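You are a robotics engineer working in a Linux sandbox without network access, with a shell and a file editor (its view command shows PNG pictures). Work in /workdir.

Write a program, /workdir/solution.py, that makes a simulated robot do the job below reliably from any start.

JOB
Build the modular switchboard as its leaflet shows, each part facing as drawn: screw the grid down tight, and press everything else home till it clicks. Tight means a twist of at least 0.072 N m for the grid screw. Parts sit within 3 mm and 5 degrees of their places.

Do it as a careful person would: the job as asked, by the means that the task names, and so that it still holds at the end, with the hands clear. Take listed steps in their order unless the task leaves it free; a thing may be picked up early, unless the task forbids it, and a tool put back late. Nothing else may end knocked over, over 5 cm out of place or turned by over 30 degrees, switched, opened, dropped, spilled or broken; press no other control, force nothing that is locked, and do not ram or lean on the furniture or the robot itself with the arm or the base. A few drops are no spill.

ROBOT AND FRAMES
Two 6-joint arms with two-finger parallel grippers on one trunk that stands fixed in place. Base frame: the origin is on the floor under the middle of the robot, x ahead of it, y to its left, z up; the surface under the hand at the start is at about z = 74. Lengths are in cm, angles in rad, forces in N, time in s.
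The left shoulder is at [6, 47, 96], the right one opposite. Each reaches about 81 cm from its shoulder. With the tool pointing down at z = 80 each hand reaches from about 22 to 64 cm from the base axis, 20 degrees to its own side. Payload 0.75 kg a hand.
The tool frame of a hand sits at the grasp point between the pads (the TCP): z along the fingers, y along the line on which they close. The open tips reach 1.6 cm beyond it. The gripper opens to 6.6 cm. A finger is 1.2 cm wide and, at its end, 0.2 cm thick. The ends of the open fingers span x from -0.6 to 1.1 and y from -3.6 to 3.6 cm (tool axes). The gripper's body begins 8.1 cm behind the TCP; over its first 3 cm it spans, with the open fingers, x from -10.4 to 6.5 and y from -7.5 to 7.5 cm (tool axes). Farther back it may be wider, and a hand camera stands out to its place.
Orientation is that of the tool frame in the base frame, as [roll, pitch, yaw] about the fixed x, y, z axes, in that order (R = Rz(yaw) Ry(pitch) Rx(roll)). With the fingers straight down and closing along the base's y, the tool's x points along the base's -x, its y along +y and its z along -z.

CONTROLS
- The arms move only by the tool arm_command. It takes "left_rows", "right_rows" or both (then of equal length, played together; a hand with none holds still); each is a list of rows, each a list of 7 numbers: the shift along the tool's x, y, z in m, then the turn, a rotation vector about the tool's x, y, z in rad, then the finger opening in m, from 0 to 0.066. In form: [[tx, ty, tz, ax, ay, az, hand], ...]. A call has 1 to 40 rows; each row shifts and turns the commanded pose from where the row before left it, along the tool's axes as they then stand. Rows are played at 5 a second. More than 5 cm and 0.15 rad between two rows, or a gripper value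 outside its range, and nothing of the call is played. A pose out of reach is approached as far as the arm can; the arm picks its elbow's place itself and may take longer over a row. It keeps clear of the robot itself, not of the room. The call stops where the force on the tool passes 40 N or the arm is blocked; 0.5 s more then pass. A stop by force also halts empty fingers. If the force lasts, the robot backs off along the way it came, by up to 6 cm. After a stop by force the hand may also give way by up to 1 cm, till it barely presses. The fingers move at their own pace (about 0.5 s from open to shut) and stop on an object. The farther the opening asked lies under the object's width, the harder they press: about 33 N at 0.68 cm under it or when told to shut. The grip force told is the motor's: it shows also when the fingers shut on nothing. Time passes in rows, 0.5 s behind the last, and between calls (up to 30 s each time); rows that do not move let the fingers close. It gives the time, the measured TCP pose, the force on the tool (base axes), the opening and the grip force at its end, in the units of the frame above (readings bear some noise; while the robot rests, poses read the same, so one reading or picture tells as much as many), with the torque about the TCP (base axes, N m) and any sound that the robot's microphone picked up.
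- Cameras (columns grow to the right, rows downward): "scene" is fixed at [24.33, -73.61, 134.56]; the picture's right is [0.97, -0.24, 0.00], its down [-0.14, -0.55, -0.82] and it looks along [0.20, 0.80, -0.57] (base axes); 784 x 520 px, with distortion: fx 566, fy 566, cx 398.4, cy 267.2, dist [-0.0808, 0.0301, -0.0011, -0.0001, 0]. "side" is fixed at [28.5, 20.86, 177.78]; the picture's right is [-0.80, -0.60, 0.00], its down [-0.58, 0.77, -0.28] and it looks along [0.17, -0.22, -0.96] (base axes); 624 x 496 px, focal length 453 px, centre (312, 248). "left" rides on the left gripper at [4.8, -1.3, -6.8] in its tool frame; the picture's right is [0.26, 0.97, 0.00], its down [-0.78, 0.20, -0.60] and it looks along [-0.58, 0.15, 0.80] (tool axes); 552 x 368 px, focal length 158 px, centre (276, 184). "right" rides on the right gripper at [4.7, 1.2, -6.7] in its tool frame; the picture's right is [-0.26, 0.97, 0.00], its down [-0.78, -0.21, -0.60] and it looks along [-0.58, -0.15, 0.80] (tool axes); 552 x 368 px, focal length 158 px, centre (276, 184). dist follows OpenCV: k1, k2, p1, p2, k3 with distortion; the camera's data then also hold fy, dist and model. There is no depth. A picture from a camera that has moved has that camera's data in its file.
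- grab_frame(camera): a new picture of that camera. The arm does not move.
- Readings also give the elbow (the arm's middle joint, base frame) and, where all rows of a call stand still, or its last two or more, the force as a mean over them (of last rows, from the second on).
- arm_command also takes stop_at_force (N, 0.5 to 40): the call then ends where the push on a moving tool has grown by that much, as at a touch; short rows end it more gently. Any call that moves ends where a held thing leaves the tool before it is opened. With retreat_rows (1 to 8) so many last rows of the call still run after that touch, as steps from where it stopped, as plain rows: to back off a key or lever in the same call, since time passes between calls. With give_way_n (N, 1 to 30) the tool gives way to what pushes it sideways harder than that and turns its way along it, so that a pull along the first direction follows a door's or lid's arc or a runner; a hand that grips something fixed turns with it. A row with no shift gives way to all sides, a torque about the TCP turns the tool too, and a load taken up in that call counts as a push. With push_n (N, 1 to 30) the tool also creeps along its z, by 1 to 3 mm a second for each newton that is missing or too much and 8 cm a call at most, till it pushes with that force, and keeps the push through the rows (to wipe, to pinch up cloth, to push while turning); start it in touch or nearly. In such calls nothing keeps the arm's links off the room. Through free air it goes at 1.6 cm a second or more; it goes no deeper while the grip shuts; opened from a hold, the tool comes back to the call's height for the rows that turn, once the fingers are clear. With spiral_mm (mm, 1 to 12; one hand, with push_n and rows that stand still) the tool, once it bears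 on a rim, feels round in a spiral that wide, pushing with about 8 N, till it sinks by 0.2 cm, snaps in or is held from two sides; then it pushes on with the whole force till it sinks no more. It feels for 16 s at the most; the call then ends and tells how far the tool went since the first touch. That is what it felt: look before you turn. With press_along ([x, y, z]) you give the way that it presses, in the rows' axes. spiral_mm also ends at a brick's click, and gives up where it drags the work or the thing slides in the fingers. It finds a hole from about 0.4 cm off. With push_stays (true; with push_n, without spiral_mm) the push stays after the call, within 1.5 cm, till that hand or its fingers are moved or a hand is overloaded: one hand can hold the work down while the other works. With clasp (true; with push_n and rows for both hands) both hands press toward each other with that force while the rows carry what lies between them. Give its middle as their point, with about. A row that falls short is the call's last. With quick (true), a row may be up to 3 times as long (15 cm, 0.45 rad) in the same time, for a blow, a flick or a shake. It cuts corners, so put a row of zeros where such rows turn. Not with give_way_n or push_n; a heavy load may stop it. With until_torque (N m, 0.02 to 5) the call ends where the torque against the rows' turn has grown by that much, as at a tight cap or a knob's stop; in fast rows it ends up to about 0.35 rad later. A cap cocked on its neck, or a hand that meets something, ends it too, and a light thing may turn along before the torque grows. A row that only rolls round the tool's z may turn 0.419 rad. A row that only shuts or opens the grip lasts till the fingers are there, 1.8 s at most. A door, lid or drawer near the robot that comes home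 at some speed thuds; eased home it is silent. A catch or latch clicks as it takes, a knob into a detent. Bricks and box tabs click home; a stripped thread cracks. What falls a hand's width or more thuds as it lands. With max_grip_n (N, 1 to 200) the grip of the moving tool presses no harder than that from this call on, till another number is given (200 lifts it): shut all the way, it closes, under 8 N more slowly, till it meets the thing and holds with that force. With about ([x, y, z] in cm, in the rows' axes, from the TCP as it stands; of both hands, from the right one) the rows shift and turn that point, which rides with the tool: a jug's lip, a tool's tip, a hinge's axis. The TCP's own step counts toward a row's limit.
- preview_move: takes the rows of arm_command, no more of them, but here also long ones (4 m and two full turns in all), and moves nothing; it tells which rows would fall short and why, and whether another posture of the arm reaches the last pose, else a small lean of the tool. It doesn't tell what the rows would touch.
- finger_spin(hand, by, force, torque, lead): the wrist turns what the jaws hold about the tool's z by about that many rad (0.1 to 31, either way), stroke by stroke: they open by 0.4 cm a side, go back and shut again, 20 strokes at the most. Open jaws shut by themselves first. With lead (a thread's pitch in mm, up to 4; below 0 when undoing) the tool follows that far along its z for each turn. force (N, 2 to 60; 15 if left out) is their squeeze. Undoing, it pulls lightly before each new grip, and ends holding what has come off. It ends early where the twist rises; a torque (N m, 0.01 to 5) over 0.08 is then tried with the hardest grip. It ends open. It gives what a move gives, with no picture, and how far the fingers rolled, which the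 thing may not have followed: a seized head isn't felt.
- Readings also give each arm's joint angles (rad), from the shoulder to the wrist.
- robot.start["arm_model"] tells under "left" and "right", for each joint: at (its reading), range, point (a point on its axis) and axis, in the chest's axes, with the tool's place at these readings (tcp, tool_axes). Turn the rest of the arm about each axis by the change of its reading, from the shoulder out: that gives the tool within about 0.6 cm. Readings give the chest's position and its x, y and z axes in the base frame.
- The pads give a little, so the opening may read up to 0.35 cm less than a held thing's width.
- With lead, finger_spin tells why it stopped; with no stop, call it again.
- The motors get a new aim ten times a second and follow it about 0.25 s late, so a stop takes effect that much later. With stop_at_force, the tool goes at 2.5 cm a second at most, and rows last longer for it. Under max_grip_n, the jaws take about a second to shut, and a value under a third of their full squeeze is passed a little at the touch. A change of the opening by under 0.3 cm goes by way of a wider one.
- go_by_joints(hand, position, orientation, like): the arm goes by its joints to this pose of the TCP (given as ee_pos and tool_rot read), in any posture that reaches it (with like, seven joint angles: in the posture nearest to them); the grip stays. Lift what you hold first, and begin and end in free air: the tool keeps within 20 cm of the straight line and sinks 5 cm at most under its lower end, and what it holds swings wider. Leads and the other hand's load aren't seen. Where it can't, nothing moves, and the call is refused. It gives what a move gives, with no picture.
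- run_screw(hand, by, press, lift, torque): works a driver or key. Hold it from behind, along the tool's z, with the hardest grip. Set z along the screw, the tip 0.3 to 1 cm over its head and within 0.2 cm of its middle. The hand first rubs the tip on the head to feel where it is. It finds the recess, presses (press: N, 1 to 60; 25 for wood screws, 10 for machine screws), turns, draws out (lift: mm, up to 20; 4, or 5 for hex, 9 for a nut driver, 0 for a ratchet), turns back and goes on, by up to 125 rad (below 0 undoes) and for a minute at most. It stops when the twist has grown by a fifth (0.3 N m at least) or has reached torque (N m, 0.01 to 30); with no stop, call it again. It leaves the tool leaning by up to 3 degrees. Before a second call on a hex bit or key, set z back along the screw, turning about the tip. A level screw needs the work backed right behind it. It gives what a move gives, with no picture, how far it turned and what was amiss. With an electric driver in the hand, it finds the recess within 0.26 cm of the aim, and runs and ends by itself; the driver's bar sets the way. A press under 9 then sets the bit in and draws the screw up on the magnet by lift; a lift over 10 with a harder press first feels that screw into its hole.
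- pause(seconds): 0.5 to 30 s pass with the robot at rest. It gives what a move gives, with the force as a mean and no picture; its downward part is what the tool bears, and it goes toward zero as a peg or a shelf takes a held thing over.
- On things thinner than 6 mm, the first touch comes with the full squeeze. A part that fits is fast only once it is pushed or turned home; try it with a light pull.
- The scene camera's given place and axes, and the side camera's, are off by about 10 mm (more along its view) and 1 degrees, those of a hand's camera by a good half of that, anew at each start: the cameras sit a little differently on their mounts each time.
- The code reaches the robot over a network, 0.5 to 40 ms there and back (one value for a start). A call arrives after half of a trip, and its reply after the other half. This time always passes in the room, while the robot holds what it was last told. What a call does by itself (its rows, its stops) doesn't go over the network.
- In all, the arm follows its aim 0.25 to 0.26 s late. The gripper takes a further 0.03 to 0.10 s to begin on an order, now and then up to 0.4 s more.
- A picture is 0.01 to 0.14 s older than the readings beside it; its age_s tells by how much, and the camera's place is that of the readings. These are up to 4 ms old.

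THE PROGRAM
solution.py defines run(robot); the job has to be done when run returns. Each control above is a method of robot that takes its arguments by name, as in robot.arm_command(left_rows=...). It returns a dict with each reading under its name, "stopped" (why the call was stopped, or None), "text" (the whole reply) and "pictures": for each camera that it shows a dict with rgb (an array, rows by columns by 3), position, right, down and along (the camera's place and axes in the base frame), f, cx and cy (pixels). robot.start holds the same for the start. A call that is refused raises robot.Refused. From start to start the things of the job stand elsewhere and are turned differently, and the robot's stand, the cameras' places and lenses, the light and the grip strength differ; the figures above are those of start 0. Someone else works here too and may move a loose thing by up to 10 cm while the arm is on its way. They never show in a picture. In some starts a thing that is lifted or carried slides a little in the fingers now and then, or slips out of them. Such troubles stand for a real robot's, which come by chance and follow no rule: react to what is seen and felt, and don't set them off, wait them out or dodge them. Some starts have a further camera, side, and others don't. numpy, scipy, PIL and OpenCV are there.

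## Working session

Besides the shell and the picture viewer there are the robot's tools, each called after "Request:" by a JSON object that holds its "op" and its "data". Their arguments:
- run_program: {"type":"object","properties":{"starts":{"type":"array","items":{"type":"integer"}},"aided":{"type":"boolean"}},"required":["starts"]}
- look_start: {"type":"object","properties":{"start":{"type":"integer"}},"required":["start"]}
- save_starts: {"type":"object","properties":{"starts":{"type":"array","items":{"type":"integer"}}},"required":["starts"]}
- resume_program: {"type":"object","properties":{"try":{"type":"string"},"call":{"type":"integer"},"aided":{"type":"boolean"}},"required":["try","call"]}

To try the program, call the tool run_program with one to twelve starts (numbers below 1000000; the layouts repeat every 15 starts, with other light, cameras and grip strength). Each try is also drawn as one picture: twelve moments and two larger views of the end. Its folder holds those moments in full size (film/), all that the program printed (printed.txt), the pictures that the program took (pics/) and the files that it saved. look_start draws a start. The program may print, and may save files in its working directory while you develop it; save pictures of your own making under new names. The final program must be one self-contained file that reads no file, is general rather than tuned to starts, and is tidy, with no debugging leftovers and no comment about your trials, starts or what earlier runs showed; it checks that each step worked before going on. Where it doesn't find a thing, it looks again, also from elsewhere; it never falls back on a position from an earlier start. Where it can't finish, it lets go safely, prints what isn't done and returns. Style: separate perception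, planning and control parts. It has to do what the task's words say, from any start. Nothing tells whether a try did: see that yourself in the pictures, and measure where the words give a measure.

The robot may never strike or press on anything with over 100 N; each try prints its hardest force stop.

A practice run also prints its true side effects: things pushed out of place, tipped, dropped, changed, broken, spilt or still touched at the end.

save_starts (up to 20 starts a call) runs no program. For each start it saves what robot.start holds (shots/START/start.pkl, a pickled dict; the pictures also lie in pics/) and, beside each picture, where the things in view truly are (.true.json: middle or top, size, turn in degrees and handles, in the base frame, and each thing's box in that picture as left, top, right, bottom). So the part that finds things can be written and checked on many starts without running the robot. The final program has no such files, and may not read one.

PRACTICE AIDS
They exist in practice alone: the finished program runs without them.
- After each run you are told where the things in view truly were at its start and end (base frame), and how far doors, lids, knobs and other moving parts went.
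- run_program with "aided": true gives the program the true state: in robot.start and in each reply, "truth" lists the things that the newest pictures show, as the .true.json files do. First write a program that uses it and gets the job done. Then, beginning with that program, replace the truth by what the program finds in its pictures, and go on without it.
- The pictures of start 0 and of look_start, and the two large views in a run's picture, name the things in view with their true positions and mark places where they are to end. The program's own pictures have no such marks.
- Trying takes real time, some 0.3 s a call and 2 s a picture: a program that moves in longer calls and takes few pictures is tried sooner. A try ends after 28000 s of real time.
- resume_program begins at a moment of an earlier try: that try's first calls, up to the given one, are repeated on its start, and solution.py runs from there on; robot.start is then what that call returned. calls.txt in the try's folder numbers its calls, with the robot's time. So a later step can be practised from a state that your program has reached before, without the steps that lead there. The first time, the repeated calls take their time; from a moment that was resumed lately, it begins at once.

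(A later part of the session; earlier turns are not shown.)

```bash
cd /workdir && wc -l src/*.py && cat src/a_geometry.py src/b_models.py
```

```text
   154 src/a_geometry.py
   355 src/b_models.py
   565 src/c_perception.py
   386 src/d_planning.py
   163 src/e_control.py
   812 src/f_job.py
  2435 total
"""Builds the modular switchboard of the leaflet with two arms and their hand cameras.

Lengths are in cm, angles in rad, poses are 4 x 4 matrices. The work frame has its origin under the
middle of the wall box, on the mat, with x away from the robot, y to its left and z up.

The file has five parts: geometry, models, perception, planning and control.
"""
import contextlib
import functools
import itertools
from dataclasses import dataclass, field, replace

import cv2
import numpy as np
from scipy.spatial.transform import Rotation

# ======================================================================================
# Geometry
# ======================================================================================

DEG = np.pi / 180
X, Y, Z = np.eye(3)


def shift(x=0.0, y=0.0, z=0.0):
    pose = np.eye(4)
    pose[:3, 3] = x, y, z
    return pose


def turn(rotation_vector):
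    pose = np.eye(4)
    pose[:3, :3] = cv2.Rodrigues(np.asarray(rotation_vector, float))[0]
    return pose


def inverse(pose):
    result = np.eye(4)
    result[:3, :3] = pose[:3, :3].T
    result[:3, 3] = -pose[:3, :3].T @ pose[:3, 3]
    return result


def apply(pose, points):
    return np.asarray(points, float) @ pose[:3, :3].T + pose[:3, 3]


def nudged(pose, step):
    """The pose shifted by step[:3] and turned about its own origin by step[3:], in outer axes."""
    result = turn(step[3:]) @ pose
    result[:3, 3] = pose[:3, 3] + step[:3]
    return result


def difference(pose, reference):
    """The step that nudges the reference into the pose."""
    rotation = Rotation.from_matrix(pose[:3, :3] @ reference[:3, :3].T)
    return np.r_[pose[:3, 3] - reference[:3, 3], rotation.as_rotvec()]


def lever(offset):
    """Turns a small step of a body at one point into its step at a point that lies offset from it."""
    result = np.eye(6)
    result[:3, 3:] = np.cross(offset, np.eye(3))
    return result


def spread(*deviations):
    return np.diag(np.square(deviations))


def length(vectors):
    return np.linalg.norm(vectors, axis=-1)


def unit(vectors):
    return vectors / np.maximum(length(vectors), 1e-9)[..., None]


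def yaw_of(pose):
    return np.arctan2(pose[1, 0], pose[0, 0])


def tilt_of(pose):
    return np.arccos(np.clip(pose[2, 2], -1, 1))


def lattice(*axes):
    return np.stack(np.meshgrid(*axes, indexing="ij"), -1).reshape(-1, len(axes)).astype(float)


FINGERS_DOWN = turn(np.pi * Y)


class Linkage:
    """Kinematics of one arm as its motors read it: waist, shoulder, elbow and three wrist joints."""

    def __init__(self, start, side):
        model = start["arm_model"][side]
        points = np.array(model["point"])
        self.sense = np.sign(model["axis"][0][2])
        self.shoulder = points[1] + start["chest position"]
        upper = points[3] - points[1]
        self.upper = length(upper)
        self.crank = np.arctan2(length(upper[:2]), upper[2]) - model["at"][1]
        self.fore = length(points[5] - points[3])
        self.hand = length(model["tcp"] - points[5])
        self.low, self.high = np.delete(model["range"], 2, axis=0).T
        self.span = self.upper + self.fore
        self.posture = 1  # 1 while the wrist is bent down from the forearm's line, -1 while it is bent up

    def motion(self, q):
        """The tool's pose, and its step for a unit turn of each joint."""
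        s = self.sense
        chain = ((s * Z, q[0], 0), (Y, q[1] + self.crank, self.upper), (Y, q[2] - self.crank, self.fore),
                 (s * Z, q[3], 0), (Y, q[4], 0), (s * Z, q[5], self.hand))
        pose, axes, points = shift(*self.shoulder), [], []
        for axis, angle, link in chain:
            axes.append(pose[:3, :3] @ axis)
            points.append(pose[:3, 3])
            pose = pose @ turn(angle * axis) @ shift(z=link)
        return pose, np.hstack([np.cross(axes, pose[:3, 3] - points), axes]).T

    def pose(self, q):
        return self.motion(q)[0]

    def wrist(self, poses):
        """The wrist's middle as seen from the shoulder."""
        return poses[..., :3, 3] - poses[..., :3, 2] * self.hand - self.shoulder

    def joints(self, poses):
        """Joint angles for one pose or an array of poses, elbow up."""
        wrist = self.wrist(poses)
        heading = np.arctan2(wrist[..., 1], wrist[..., 0])
        cosine = (length(wrist) ** 2 - self.upper ** 2 - self.fore ** 2) / (2 * self.upper * self.fore)
        bend = np.arccos(np.clip(cosine, -1, 1))
        lean = (np.arctan2(length(wrist[..., :2]), wrist[..., 2])
                - np.arctan2(self.fore * np.sin(bend), self.upper + self.fore * np.cos(bend)))
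        slope = lean + bend
        along = np.stack([np.cos(heading) * np.sin(slope), np.sin(heading) * np.sin(slope), np.cos(slope)], -1)
        across = np.stack([-np.sin(heading), np.cos(heading), 0 * heading], -1)
        m = np.stack([np.cross(across, along), across, along], -2) @ poses[..., :3, :3]
        s, p = self.sense, self.posture
        return np.stack([s * heading, lean - self.crank, bend + self.crank,
                         s * np.arctan2(p * m[..., 1, 2], p * m[..., 0, 2]), p * np.arccos(np.clip(m[..., 2, 2], -1, 1)),
                         s * np.arctan2(p * m[..., 2, 1], -p * m[..., 2, 0])], -1)

    def weight_levers(self, q):
        """How strongly the arm's weight turns each joint, in rough units."""
        upper, fore, roll, pitch = q[..., 1] + self.crank, q[..., 1] + q[..., 2], q[..., 3], q[..., 4]
        hand = np.sin(fore) * np.cos(pitch) + np.cos(fore) * np.sin(pitch) * np.cos(roll)
        elbow = np.sin(fore) + 0.2 * hand
        return np.stack([0 * fore, 1.3 * np.sin(upper) + elbow, elbow, -np.sin(fore) * np.sin(pitch) * np.sin(roll),
                         np.cos(fore) * np.sin(pitch) + np.sin(fore) * np.cos(pitch) * np.cos(roll), 0 * fore], -1)
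# ======================================================================================
# Models: the shapes of the kit, the bench and the hand, and what the leaflet asks for
# ======================================================================================


class Shape:
    """A rigid body: the edges that show in a picture, and the blocks and upright drums that fill it."""

    def __init__(self, edges=(), solids=()):
        self.edges = np.array(edges, float).reshape(-1, 2, 3)
        self.solids = np.array(solids, float).reshape(-1, 7)
        self.centres, self.halves, self.round = self.solids[:, :3], self.solids[:, 3:6], self.solids[:, 6] > 0
        self.radius = length(abs(self.centres) + self.halves).max(initial=0)
        self.low = (self.centres - self.halves).min(0, initial=np.inf)
        self.high = (self.centres + self.halves).max(0, initial=-np.inf)

    def distance(self, points):
        """From each point to the body; below zero inside it."""
        offsets = points[..., None, :] - self.centres
        gaps = abs(offsets) - self.halves
        gaps[..., self.round, 0] = length(offsets[..., self.round, :2]) - self.halves[self.round, 0]
        gaps[..., self.round, 1] = -np.inf
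        return (length(np.maximum(gaps, 0)) + np.minimum(gaps.max(-1), 0)).min(-1, initial=np.inf)

    def hides(self, eye, points, margin=-0.03):
        """Whether the body, grown by the margin, stands between the eye and each point."""
        start, halves = eye - self.centres, np.maximum(self.halves + margin, 0.005)
        rays = (points - eye)[:, None] + 1e-9
        enter = (-np.sign(rays) * halves - start) / rays
        leave = (np.sign(rays) * halves - start) / rays
        if self.round.any():
            flat, origin = rays[..., :2], start[self.round, :2]
            nearest = -(flat * origin).sum(-1) / (flat ** 2).sum(-1)
            inside = halves[self.round, 0] ** 2 - ((origin + nearest[..., None] * flat) ** 2).sum(-1)
            chord = np.sign(inside) * np.sqrt(abs(inside)) / length(flat)
            enter[:, self.round, 0], leave[:, self.round, 0] = nearest - chord, nearest + chord
        enter, leave = enter.max(-1), leave.min(-1)
        return ((enter < leave) & (enter < 0.999) & (leave > 0)).any(-1)

    def grown(self, margin):
        return Shape(solids=self.solids + margin * np.array([0, 0, 0, 1, 1, 1, 0]))

    def corners(self):
        return lattice(*zip(self.low, self.high))

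    def surface(self):
        """Points on the block that bounds the body."""
        return lattice(*(np.linspace(a, b, int((b - a) / 2) + 2) for a, b in zip(self.low, self.high)))

    def outline(self, eye):
        """The edges, with the sides of the drums as they are seen from the eye."""
        centres, halves = self.centres[self.round], self.halves[self.round]
        towards = (eye - centres) * [1, 1, 0]
        sine = np.minimum(halves[:, :1] / np.maximum(length(towards), 1e-6)[:, None], 1)
        lines = [self.edges]
        for side in (-1, 1):
            normal = unit(towards) * sine + side * np.cross(Z, unit(towards)) * np.sqrt(1 - sine ** 2)
            middle = centres + halves[:, :1] * normal
            lines.append(np.stack([middle - halves * Z, middle + halves * Z], 1))
        return np.concatenate(lines)


def loop(corners):
    return list(zip(corners, np.roll(corners, -1, axis=0)))


def rectangle(half_x, half_y, z, x=0.0, y=0.0):
    return loop([(x + i * half_x, y + j * half_y, z) for i, j in ((-1, -1), (1, -1), (1, 1), (-1, 1))])


def circle(radius, z, x=0.0, y=0.0):
    angles = np.linspace(0, 2 * np.pi, 12 if radius < 0.8 else 24, endpoint=False)
    radius /= np.cos(angles[1] / 2)
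    return loop([(x + radius * np.cos(a), y + radius * np.sin(a), z) for a in angles])


def frame(half_x, half_y, foot, top):
    """All twelve edges of a block."""
    posts = [((x, y, foot), (x, y, top)) for x in (-half_x, half_x) for y in (-half_y, half_y)]
    return rectangle(half_x, half_y, foot) + rectangle(half_x, half_y, top) + posts


def block(half_x, half_y, foot, top, x=0.0, y=0.0):
    return [(x, y, (foot + top) / 2, half_x, half_y, (top - foot) / 2, 0)]


def drum(radius, foot, top, x=0.0, y=0.0):
    return [(x, y, (foot + top) / 2, radius, radius, (top - foot) / 2, 1)]


def span(xs, ys, zs):
    return block(np.ptp(xs) / 2, np.ptp(ys) / 2, *zs, np.mean(xs), np.mean(ys))


def both(make):
    return make(-1) + make(1)


@dataclass(eq=False)
class Thing:
    shape: Shape
    pose: np.ndarray = field(default_factory=shift)

    def distance(self, points):
        return self.shape.distance(apply(inverse(self.pose), points))

    def hides(self, eye, points, margin=-0.03):
        back = inverse(self.pose)
        return self.shape.hides(apply(back, eye), apply(back, points), margin)


MAT_HEIGHT = 75.2
MAT_X, MAT_Y = (-12.0, 20.18), (-40.56, 39.55)
TABLE_Z, TABLE_FRONT = -1.2, -15.18
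BOX_X, BOX_Y, BOX_TOP = 8.0, 11.25, 5.0
INNER_X, INNER_Y, FLOOR = 7.13, 10.38, 0.66
LEDGE_Y, LEDGE_TOP = 7.64, 4.1
BAR_X, PEG_Y, SCREW_Y, ROW_X, PITCH = 3.0, 2.8, 9.0, 3.35, 2.25

BOX = Shape(
    rectangle(BOX_X, BOX_Y, BOX_TOP) + rectangle(INNER_X, INNER_Y, BOX_TOP) + rectangle(INNER_X, LEDGE_Y, FLOOR)
    + rectangle(INNER_X, LEDGE_Y, LEDGE_TOP)[::2] + both(lambda s: rectangle(0.6, 2.0, FLOOR, s * BAR_X)),
    block(BOX_X, BOX_Y, 0, FLOOR)
    + both(lambda s: span((s * INNER_X, s * BOX_X), (-BOX_Y, BOX_Y), (0, BOX_TOP))
           + span((-BOX_X, BOX_X), (s * INNER_Y, s * BOX_Y), (0, BOX_TOP))
           + span((-INNER_X, INNER_X), (s * LEDGE_Y, s * INNER_Y), (0, LEDGE_TOP))))

BENCH = Shape(
    [((MAT_X[0], MAT_Y[0], 0), (MAT_X[0], MAT_Y[1], 0)), ((MAT_X[1], MAT_Y[0], 0), (MAT_X[1], -10, 0)),
     ((TABLE_FRONT, -60, TABLE_Z), (TABLE_FRONT, 40, TABLE_Z))] + [((MAT_X[0], y, 0), (17, y, 0)) for y in MAT_Y],
    span(MAT_X, MAT_Y, (TABLE_Z, 0)) + span((TABLE_FRONT, 28), (-90, 43), (-5, TABLE_Z)))

RACK_TOP, HOLDER_FLOOR = 2.2, 0.5
CHOCKS = both(lambda s: block(0.65, 4.6, 0, 0.9, 8.65 * s) + block(4.1, 0.65, 0, 0.9, 0, 11.9 * s))
RACK_PLACES = [(-4, 27, RACK_TOP), (11.6, 27, RACK_TOP)]
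RACKS = both(lambda s: sum((block(5.8, 1.0, 0, z, x, y + 8.5 * s) for x, y, z in RACK_PLACES), []))
DRIVER_REST = sum((block(0.3, 0.6, 0, 0.8, x, y) for x in (13.4, 17.2) for y in (-6.5, 7.5)), [])
HOLDER = block(1.0, 3.0, 0, HOLDER_FLOOR, 15.7, -30.4) + both(lambda s: block(0.3, 3.0, 0, 1.3, 15.7 + 0.7 * s, -30.4))
FITTINGS = Shape(solids=CHOCKS + RACKS + DRIVER_REST + HOLDER)

ROOM = Shape(solids=span((MAT_X[1], 22), (-90, 43), (0, 2)) + span((21, 28), (-90, 43), (0, 4.5))
             + span((27, 35), (-120, 90), (0, 90)) + span((-12, 20), (-62, -42.6), (TABLE_Z, 1.3))
             + span((-12, 20), (-100, -62), (0, 8)) + span((20, 28), (-100, -55), (0, 36))
             + sum((span((20.9 + 0.6 * step, 28), (-21, 21), (4, 9 + 5 * step)) for step in range(6)), []))
CLUTTER = Shape(solids=span((TABLE_FRONT, MAT_X[1]), (-42, 42), (0, 4.5)))  # where any loose part may stand
STAND = Shape(solids=span((-30, 18.5), (-62, 62), (60, 83.5)))

WIDEST = 6.6
FINGERTIP = np.array([0.34, 0.0, 1.63])
PAD = FINGERTIP - 0.5 * Z
FINGER_SECTIONS = np.array([  # z, x from, x to, y from and y to beyond the half opening; tool axes
    [1.63, -0.14, 0.82, 0.0, 0.18], [-2.0, -1.44, 1.55, 0.36, 1.77], [-2.8, -1.72, 1.72, 0.44, 2.5],
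    [-3.5, -2.0, 1.9, 0.5, 3.0], [-4.5, -2.33, 2.06, 0.6, 3.1], [-6.0, -2.4, 2.1, 0.7, 3.0],
    [-8.1, -2.4, 2.1, 0.7, 3.0]])


def finger_corners(opening):
    """Corners by finger and cross-section, in tool axes."""
    return np.array([[[(x, side * (opening / 2 + y), z) for x in (x0, x1) for y in (y0, y1)]
                      for z, x0, x1, y0, y1 in FINGER_SECTIONS] for side in (-1, 1)])


def finger_edges(opening, eye):
    """The straight edges that outline the fingers for a camera at the eye, in tool axes."""
    edges = []
    for side, corners in zip((-1, 1), finger_corners(opening)):
        edges.append((corners[0, 3], corners[1, 3]))
        if opening / 2 - side * eye[1] > 0.9:
            edges += [(corners[0, 0], corners[4, 0]), (corners[0, 0], corners[0, 2])]
    return edges


def hand_points(opening, mount):
    """Points on the hand's surface in tool axes, and the room that each should have to spare."""
    heights = np.array([1.63, 1.2, 0.7, 0.1, -0.6, -1.3, -2.0, -2.8, -3.5, -4.5, -6.0])
    sections = np.array([np.interp(-heights, -FINGER_SECTIONS[:, 0], column) for column in FINGER_SECTIONS.T]).T
    points = [lattice(np.linspace(x0, x1, 3), side * (opening / 2 + np.array([y0, y1])), [z])
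              for z, x0, x1, y0, y1 in sections for side in (-1, 1)]
    points += [lattice([-2.7, 0, 3], np.linspace(-1, 1, 7) * max(5.3, opening / 2 + 4.2), [-8.1, -11]),
               lattice([-3.5, 3.5], [-3.5, 3.5], [-15, -19, -23]),
               lattice([-10.4, -8, -6], [-2.3, 0, 2.3], [-9.5, -13.5]),
               mount[:3, 3] + lattice([-0.6, 0.6, 1.8], [-1.2, 0, 1.2], [0.5, -2])]
    points = np.concatenate(points)
    return points, np.interp(-points[:, 2], [-1, 4.5, 8], [0, 0.08, 0.7])


# Colours of level faces, as logarithms against the mat (lightness, red over blue, green over both), and their leeway.
WHITE = (0.95, 0.48, 0.00, 0.18, 0.09, 0.04)
CREAM = (0.83, 0.70, 0.05, 0.20, 0.10, 0.04)
SLATE = (0.79, 0.37, 0.00, 0.25, 0.10, 0.04)
STEEL = (0.50, 0.48, 0.00, 0.55, 0.14, 0.04)
GREY = (0.47, 0.45, 0.00, 0.27, 0.09, 0.04)
BLACK = (-0.35, 0.40, 0.00, 0.40, 0.20, 0.06)
CRIMSON = (0.05, 1.50, -0.44, 0.50, 0.60, 0.20)
ORANGE = (0.15, 2.10, 0.25, 0.40, 0.70, 0.25)
YELLOW = (0.74, 1.60, 0.47, 0.30, 0.45, 0.20)
GREEN = (-0.10, 0.44, 0.50, 0.30, 0.20, 0.18)
BLUE = (0.08, -0.30, -0.09, 0.35, 0.25, 0.05)


def patches(colour, points, normal=Z):
    return [(*point, *normal, *colour) for point in points]


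def coat(colour, half_x, half_y, z):
    """Patches on the four upright faces of a block."""
    return both(lambda s: patches(colour, [(s * half_x, 0.7 * half_y, z)], s * X)
                + patches(colour, [(0, s * half_y, z)], s * Y))


@dataclass(eq=False)
class Kind:
    """A kind of part. Its frame lies in the middle of its foot and is the work frame's way round when built in."""
    name: str
    shape: Shape
    patches: list  # spots whose colours tell it from other kinds: point, normal, colour
    grips: list  # the point between the pads, the heading of the line on which they close, the width there
    outlines: int  # in how many turns about its z it has the same outline
    symmetry: int  # in how many of them it is the same altogether

    @property
    def plate(self):
        return self.shape.high[0] > 6

    def turns(self, count):
        return [turn(2 * np.pi * i / count * Z) for i in range(count)]


class Part(Thing):
    def __init__(self, kind, pose):
        super().__init__(kind.shape, pose)
        self.kind = kind
        self.evidence = 0.0  # the log odds that it faces this way and not the other, where only a small sign tells
        self.inspected = False


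CAP_FOOT, CAP_TOP, ROUND = 2.3, 3.5, 12


def module(name, slots, colour, marks, edges=(), solids=(), symmetry=1):
    cap, body = slots * PITCH / 2 - 0.015, slots * PITCH / 2 - 0.215
    shape = Shape([*frame(1.92, body, 0, CAP_FOOT), *frame(2.25, cap, CAP_FOOT, CAP_TOP), *edges],
                  [*block(1.92, body, 0, CAP_FOOT), *block(2.25, cap, CAP_FOOT, CAP_TOP), *solids])
    spots = marks + coat(colour, 2.25, cap, 2.9) + coat(BLACK, 1.92, body, 0.8) + patches(BLACK, [(0, 0, 0)], -Z)
    return Kind(name, shape, spots, [((0, 0, 3.0), 0, 4.5), ((0, 0, 3.0), 90 * DEG, 2 * cap)], 2 * slots, symmetry)


def switch(name, colour):
    plate = block(1.92, 0.9, CAP_TOP, 3.63) + block(0.6, 0.9, CAP_TOP, 3.75, 1.3) + block(0.3, 0.9, CAP_TOP, 3.83, 1.6)
    marks = patches(WHITE, [(-0.9, 0, 3.63)]) + patches(colour, [(0.3, 0, 3.65), (1.1, 0, 3.75)])
    return module(name, 1, colour, marks, solids=plate)


def bar(name, colour):
    shape = Shape(frame(0.9, 3.5, 0, 1) + frame(0.39, 2.07, 1, 1.35) + both(lambda s: circle(0.27, 1, 0, s * PEG_Y)),
                  block(0.9, 3.5, 0, 1) + block(0.39, 2.07, 1, 1.35))
    spots = (patches(colour, lattice([-0.6, 0.6], [-2.45, 2.45], [1])) + coat(colour, 0.9, 3.5, 0.5)
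             + patches(colour, [(0, -1.5, 0), (0, 1.5, 0)], -Z))
    return Kind(name, shape, spots, [((0, y, 0.8), 0, 1.8) for y in (0, -2.2, 2.2)], 2, 2)


def all_round(height, width):
    return [((0, 0, height), heading * DEG, width) for heading in range(0, 180, 30)]


def ring(radius, z, angles=(0, 90, 180, 270)):
    return [(radius * np.cos(angle * DEG), radius * np.sin(angle * DEG), z) for angle in angles]


FAN_DOTS = ring(1.76, CAP_TOP, (-120, -60, 0))
SOCKET_HOLES = [(1.16, 0, CAP_TOP), (-0.75, 0.96, CAP_TOP), (-0.75, -0.96, CAP_TOP)]
ROCKER = switch("white rocker switch", WHITE)
RED, BELL = switch("red power switch", CRIMSON), switch("grey bell push", GREY)
BLANK = module("cream blank", 1, CREAM, patches(CREAM, lattice([-1.2, 0, 1.2], [0], [CAP_TOP])), symmetry=2)
AMBER = module("amber indicator", 1, WHITE,
               patches(ORANGE, ring(0.6, 3.6, (0, 180))) + patches(WHITE, ring(1.8, CAP_TOP, (0, 180))), symmetry=2)
FAN = module("fan regulator", 2, WHITE, patches(BLUE, FAN_DOTS[:2]) + patches(WHITE, SOCKET_HOLES),
             sum((circle(r, z, x, y) for r, (x, y, z) in zip((0.26, 0.22, 0.18), FAN_DOTS)), []), drum(0.3, CAP_TOP, 4.5))
SOCKET = module("socket", 2, WHITE, patches(BLACK, SOCKET_HOLES) + patches(WHITE, ring(1.2, CAP_TOP, (60, -60))),
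                sum((circle(r, z, x, y) for r, (x, y, z) in zip((0.39, 0.31, 0.31), SOCKET_HOLES)), []))
BLUE_BAR, GREEN_BAR = bar("blue neutral bar", BLUE), bar("green earth bar", GREEN)
SCREW = Kind("grid screw",
             Shape(circle(0.43, 1.8) + circle(0.23, 1.8) + circle(0.18, 0), drum(0.43, 1.4, 1.8) + drum(0.18, 0, 1.4)),
             patches(STEEL, ring(0.3, 1.8)) + coat(STEEL, 0.14, 0.18, 0.7), all_round(1.7, 0.9), ROUND, ROUND)
KNOB = Kind("regulator knob", Shape(circle(1.35, 0) + circle(1.33, 1.35) + circle(0.94, 1.48), drum(1.35, 0, 1.35)),
            patches(STEEL, ring(0.5, 1.48)) + patches(BLACK, ring(1.17, 1.35)) + patches(BLACK, ring(0.8, 0), -Z),
            all_round(0.95, 2.7), ROUND, ROUND)
HANDLE = 15.5  # from the screwdriver's tip to where the fingers hold it
DRIVER = Kind("screwdriver", Shape(
    circle(0.25, 1.55) + circle(1.25, 12.75) + circle(1.6, 18.75),
    drum(0.25, 0.4, 10.3) + drum(1.26, 10.7, 12.75) + drum(1.45, 13.4, 14.2) + drum(1.6, 14.8, 19.4)
    + block(0.05, 0.05, 0, 0.4) + block(0.85, 0.85, 10.3, 20.4)),
    [patch for spoke in ring(1, 0, range(0, 360, 45)) for colour, radius, z in ((GREEN, 1.26, 12), (BLACK, 1.6, 17))
     for patch in patches(colour, [radius * np.array(spoke) + z * Z], spoke)], [], ROUND, ROUND)
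DRIVER_LYING = shift(z=1.45) @ turn(-87 * DEG * X) @ shift(z=-HANDLE)
ROWS = {ROW_X: [AMBER, ROCKER, ROCKER, ROCKER, FAN], -ROW_X: [RED, SOCKET, BLANK, ROCKER, BELL]}
MODULES = sum(ROWS.values(), [])


def slots():
    """Each module's kind, the middle of its slot in the grid and half the slot's width."""
    for x, kinds in ROWS.items():
        y = 3 * PITCH
        for kind in kinds:
            half = round(2 * kind.shape.high[1] / PITCH) * PITCH / 2
            yield kind, x, y - half, half - 0.135
            y -= 2 * half


GRID = Kind("module grid", Shape(
    rectangle(7.01, 10.28, 0.5) + both(lambda s: circle(0.24, 0.5, 0, s * SCREW_Y))
    + sum((rectangle(2.0, half, 0.5, x, y) for _, x, y, half in slots()), []),
    block(1.35, 10.26, 0, 0.5) + both(lambda s: span((s * 5.35, s * 7), (-10.26, 10.26), (0, 0.5))
                                      + span((-7, 7), (s * 6.615, s * 10.26), (0, 0.5)))
    + sum((block(2.1, 0.135, 0, 0.5, x, y + half + 0.135) for _, x, y, half in slots() if y < 5), [])),
    patches(SLATE, lattice([-4, 4], [-8.5, 8.5], [0.5])) + patches(YELLOW, [(0, 0, 0.5)]),
    [((0, PITCH / 2, 0.1), 0, 2.7), ((0, -PITCH / 2, 0.1), 0, 2.7)], 2, 1)
COVER = Kind("cover plate", Shape(
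    frame(8.2, 11.6, 0, 0.7) + both(lambda s: rectangle(2.31, 6.81, 0.7, s * ROW_X)),
    block(1.04, 11.6, 0, 0.7) + both(lambda s: span((s * 5.66, s * 8.2), (-11.6, 11.6), (0, 0.7))
                                     + span((-8.2, 8.2), (s * 6.81, s * 11.6), (0, 0.7)))),
    patches(WHITE, lattice([-7, 0, 7], [-9, 0, 9], [0.7])), [((0, 0, 0.8), 0, 2.08)], 2, 2)


@dataclass(eq=False)
class Seat:
    """The place of one part in the switchboard."""
    kind: Kind
    pose: np.ndarray
    entry: float  # how high over its seat the part meets the rim that guides it
    release: float  # how high over its seat the fingers may let it go
    force: float  # what it takes to make it click, in N; zero where nothing clicks
    part: Part = None
    turned: float = 0.0  # how far the fingers have spun a screw
    done: bool = False


GRID_TOP, MODULE_FOOT, SCREW_FOOT = 4.6, 2.4, 3.2
FACE = MODULE_FOOT + CAP_TOP
FULL_ROWS = Shape(  # all ten modules together, without the hairlines between like colours
    both(lambda s: rectangle(2.25, 6.735, FACE, s * ROW_X))
    + [((-ROW_X - 2.25, i * PITCH, FACE), (-ROW_X + 2.25, i * PITCH, FACE)) for i in (-2, -1, 0, 2)]
    + sum((circle(0.26 - 0.04 * i, FACE, ROW_X + x, y - 2 * PITCH) for i, (x, y, _) in enumerate(FAN_DOTS)), []),
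    both(lambda s: block(2.25, 6.735, GRID_TOP, FACE, s * ROW_X)))


def leaflet():
    """The seats in the order of the leaflet's steps."""
    return [Seat(BLUE_BAR, shift(BAR_X, 0, FLOOR), 0.8, 0.1, 10),
            Seat(GREEN_BAR, shift(-BAR_X, 0, FLOOR), 0.8, 0.1, 10),
            Seat(GRID, shift(z=LEDGE_TOP), BOX_TOP - LEDGE_TOP, 0, 0),
            *(Seat(SCREW, shift(0, y, SCREW_FOOT), GRID_TOP - SCREW_FOOT, 0.45, 0) for y in (-SCREW_Y, SCREW_Y)),
            *(Seat(kind, shift(x, y, MODULE_FOOT), GRID_TOP - MODULE_FOOT, 0.15, 7) for kind, x, y, _ in slots()),
            Seat(COVER, shift(z=BOX_TOP), FACE - BOX_TOP, 0.62, 10),
            Seat(KNOB, shift(ROW_X, -2 * PITCH, FACE), 1.0, 0.2, 7)]
```

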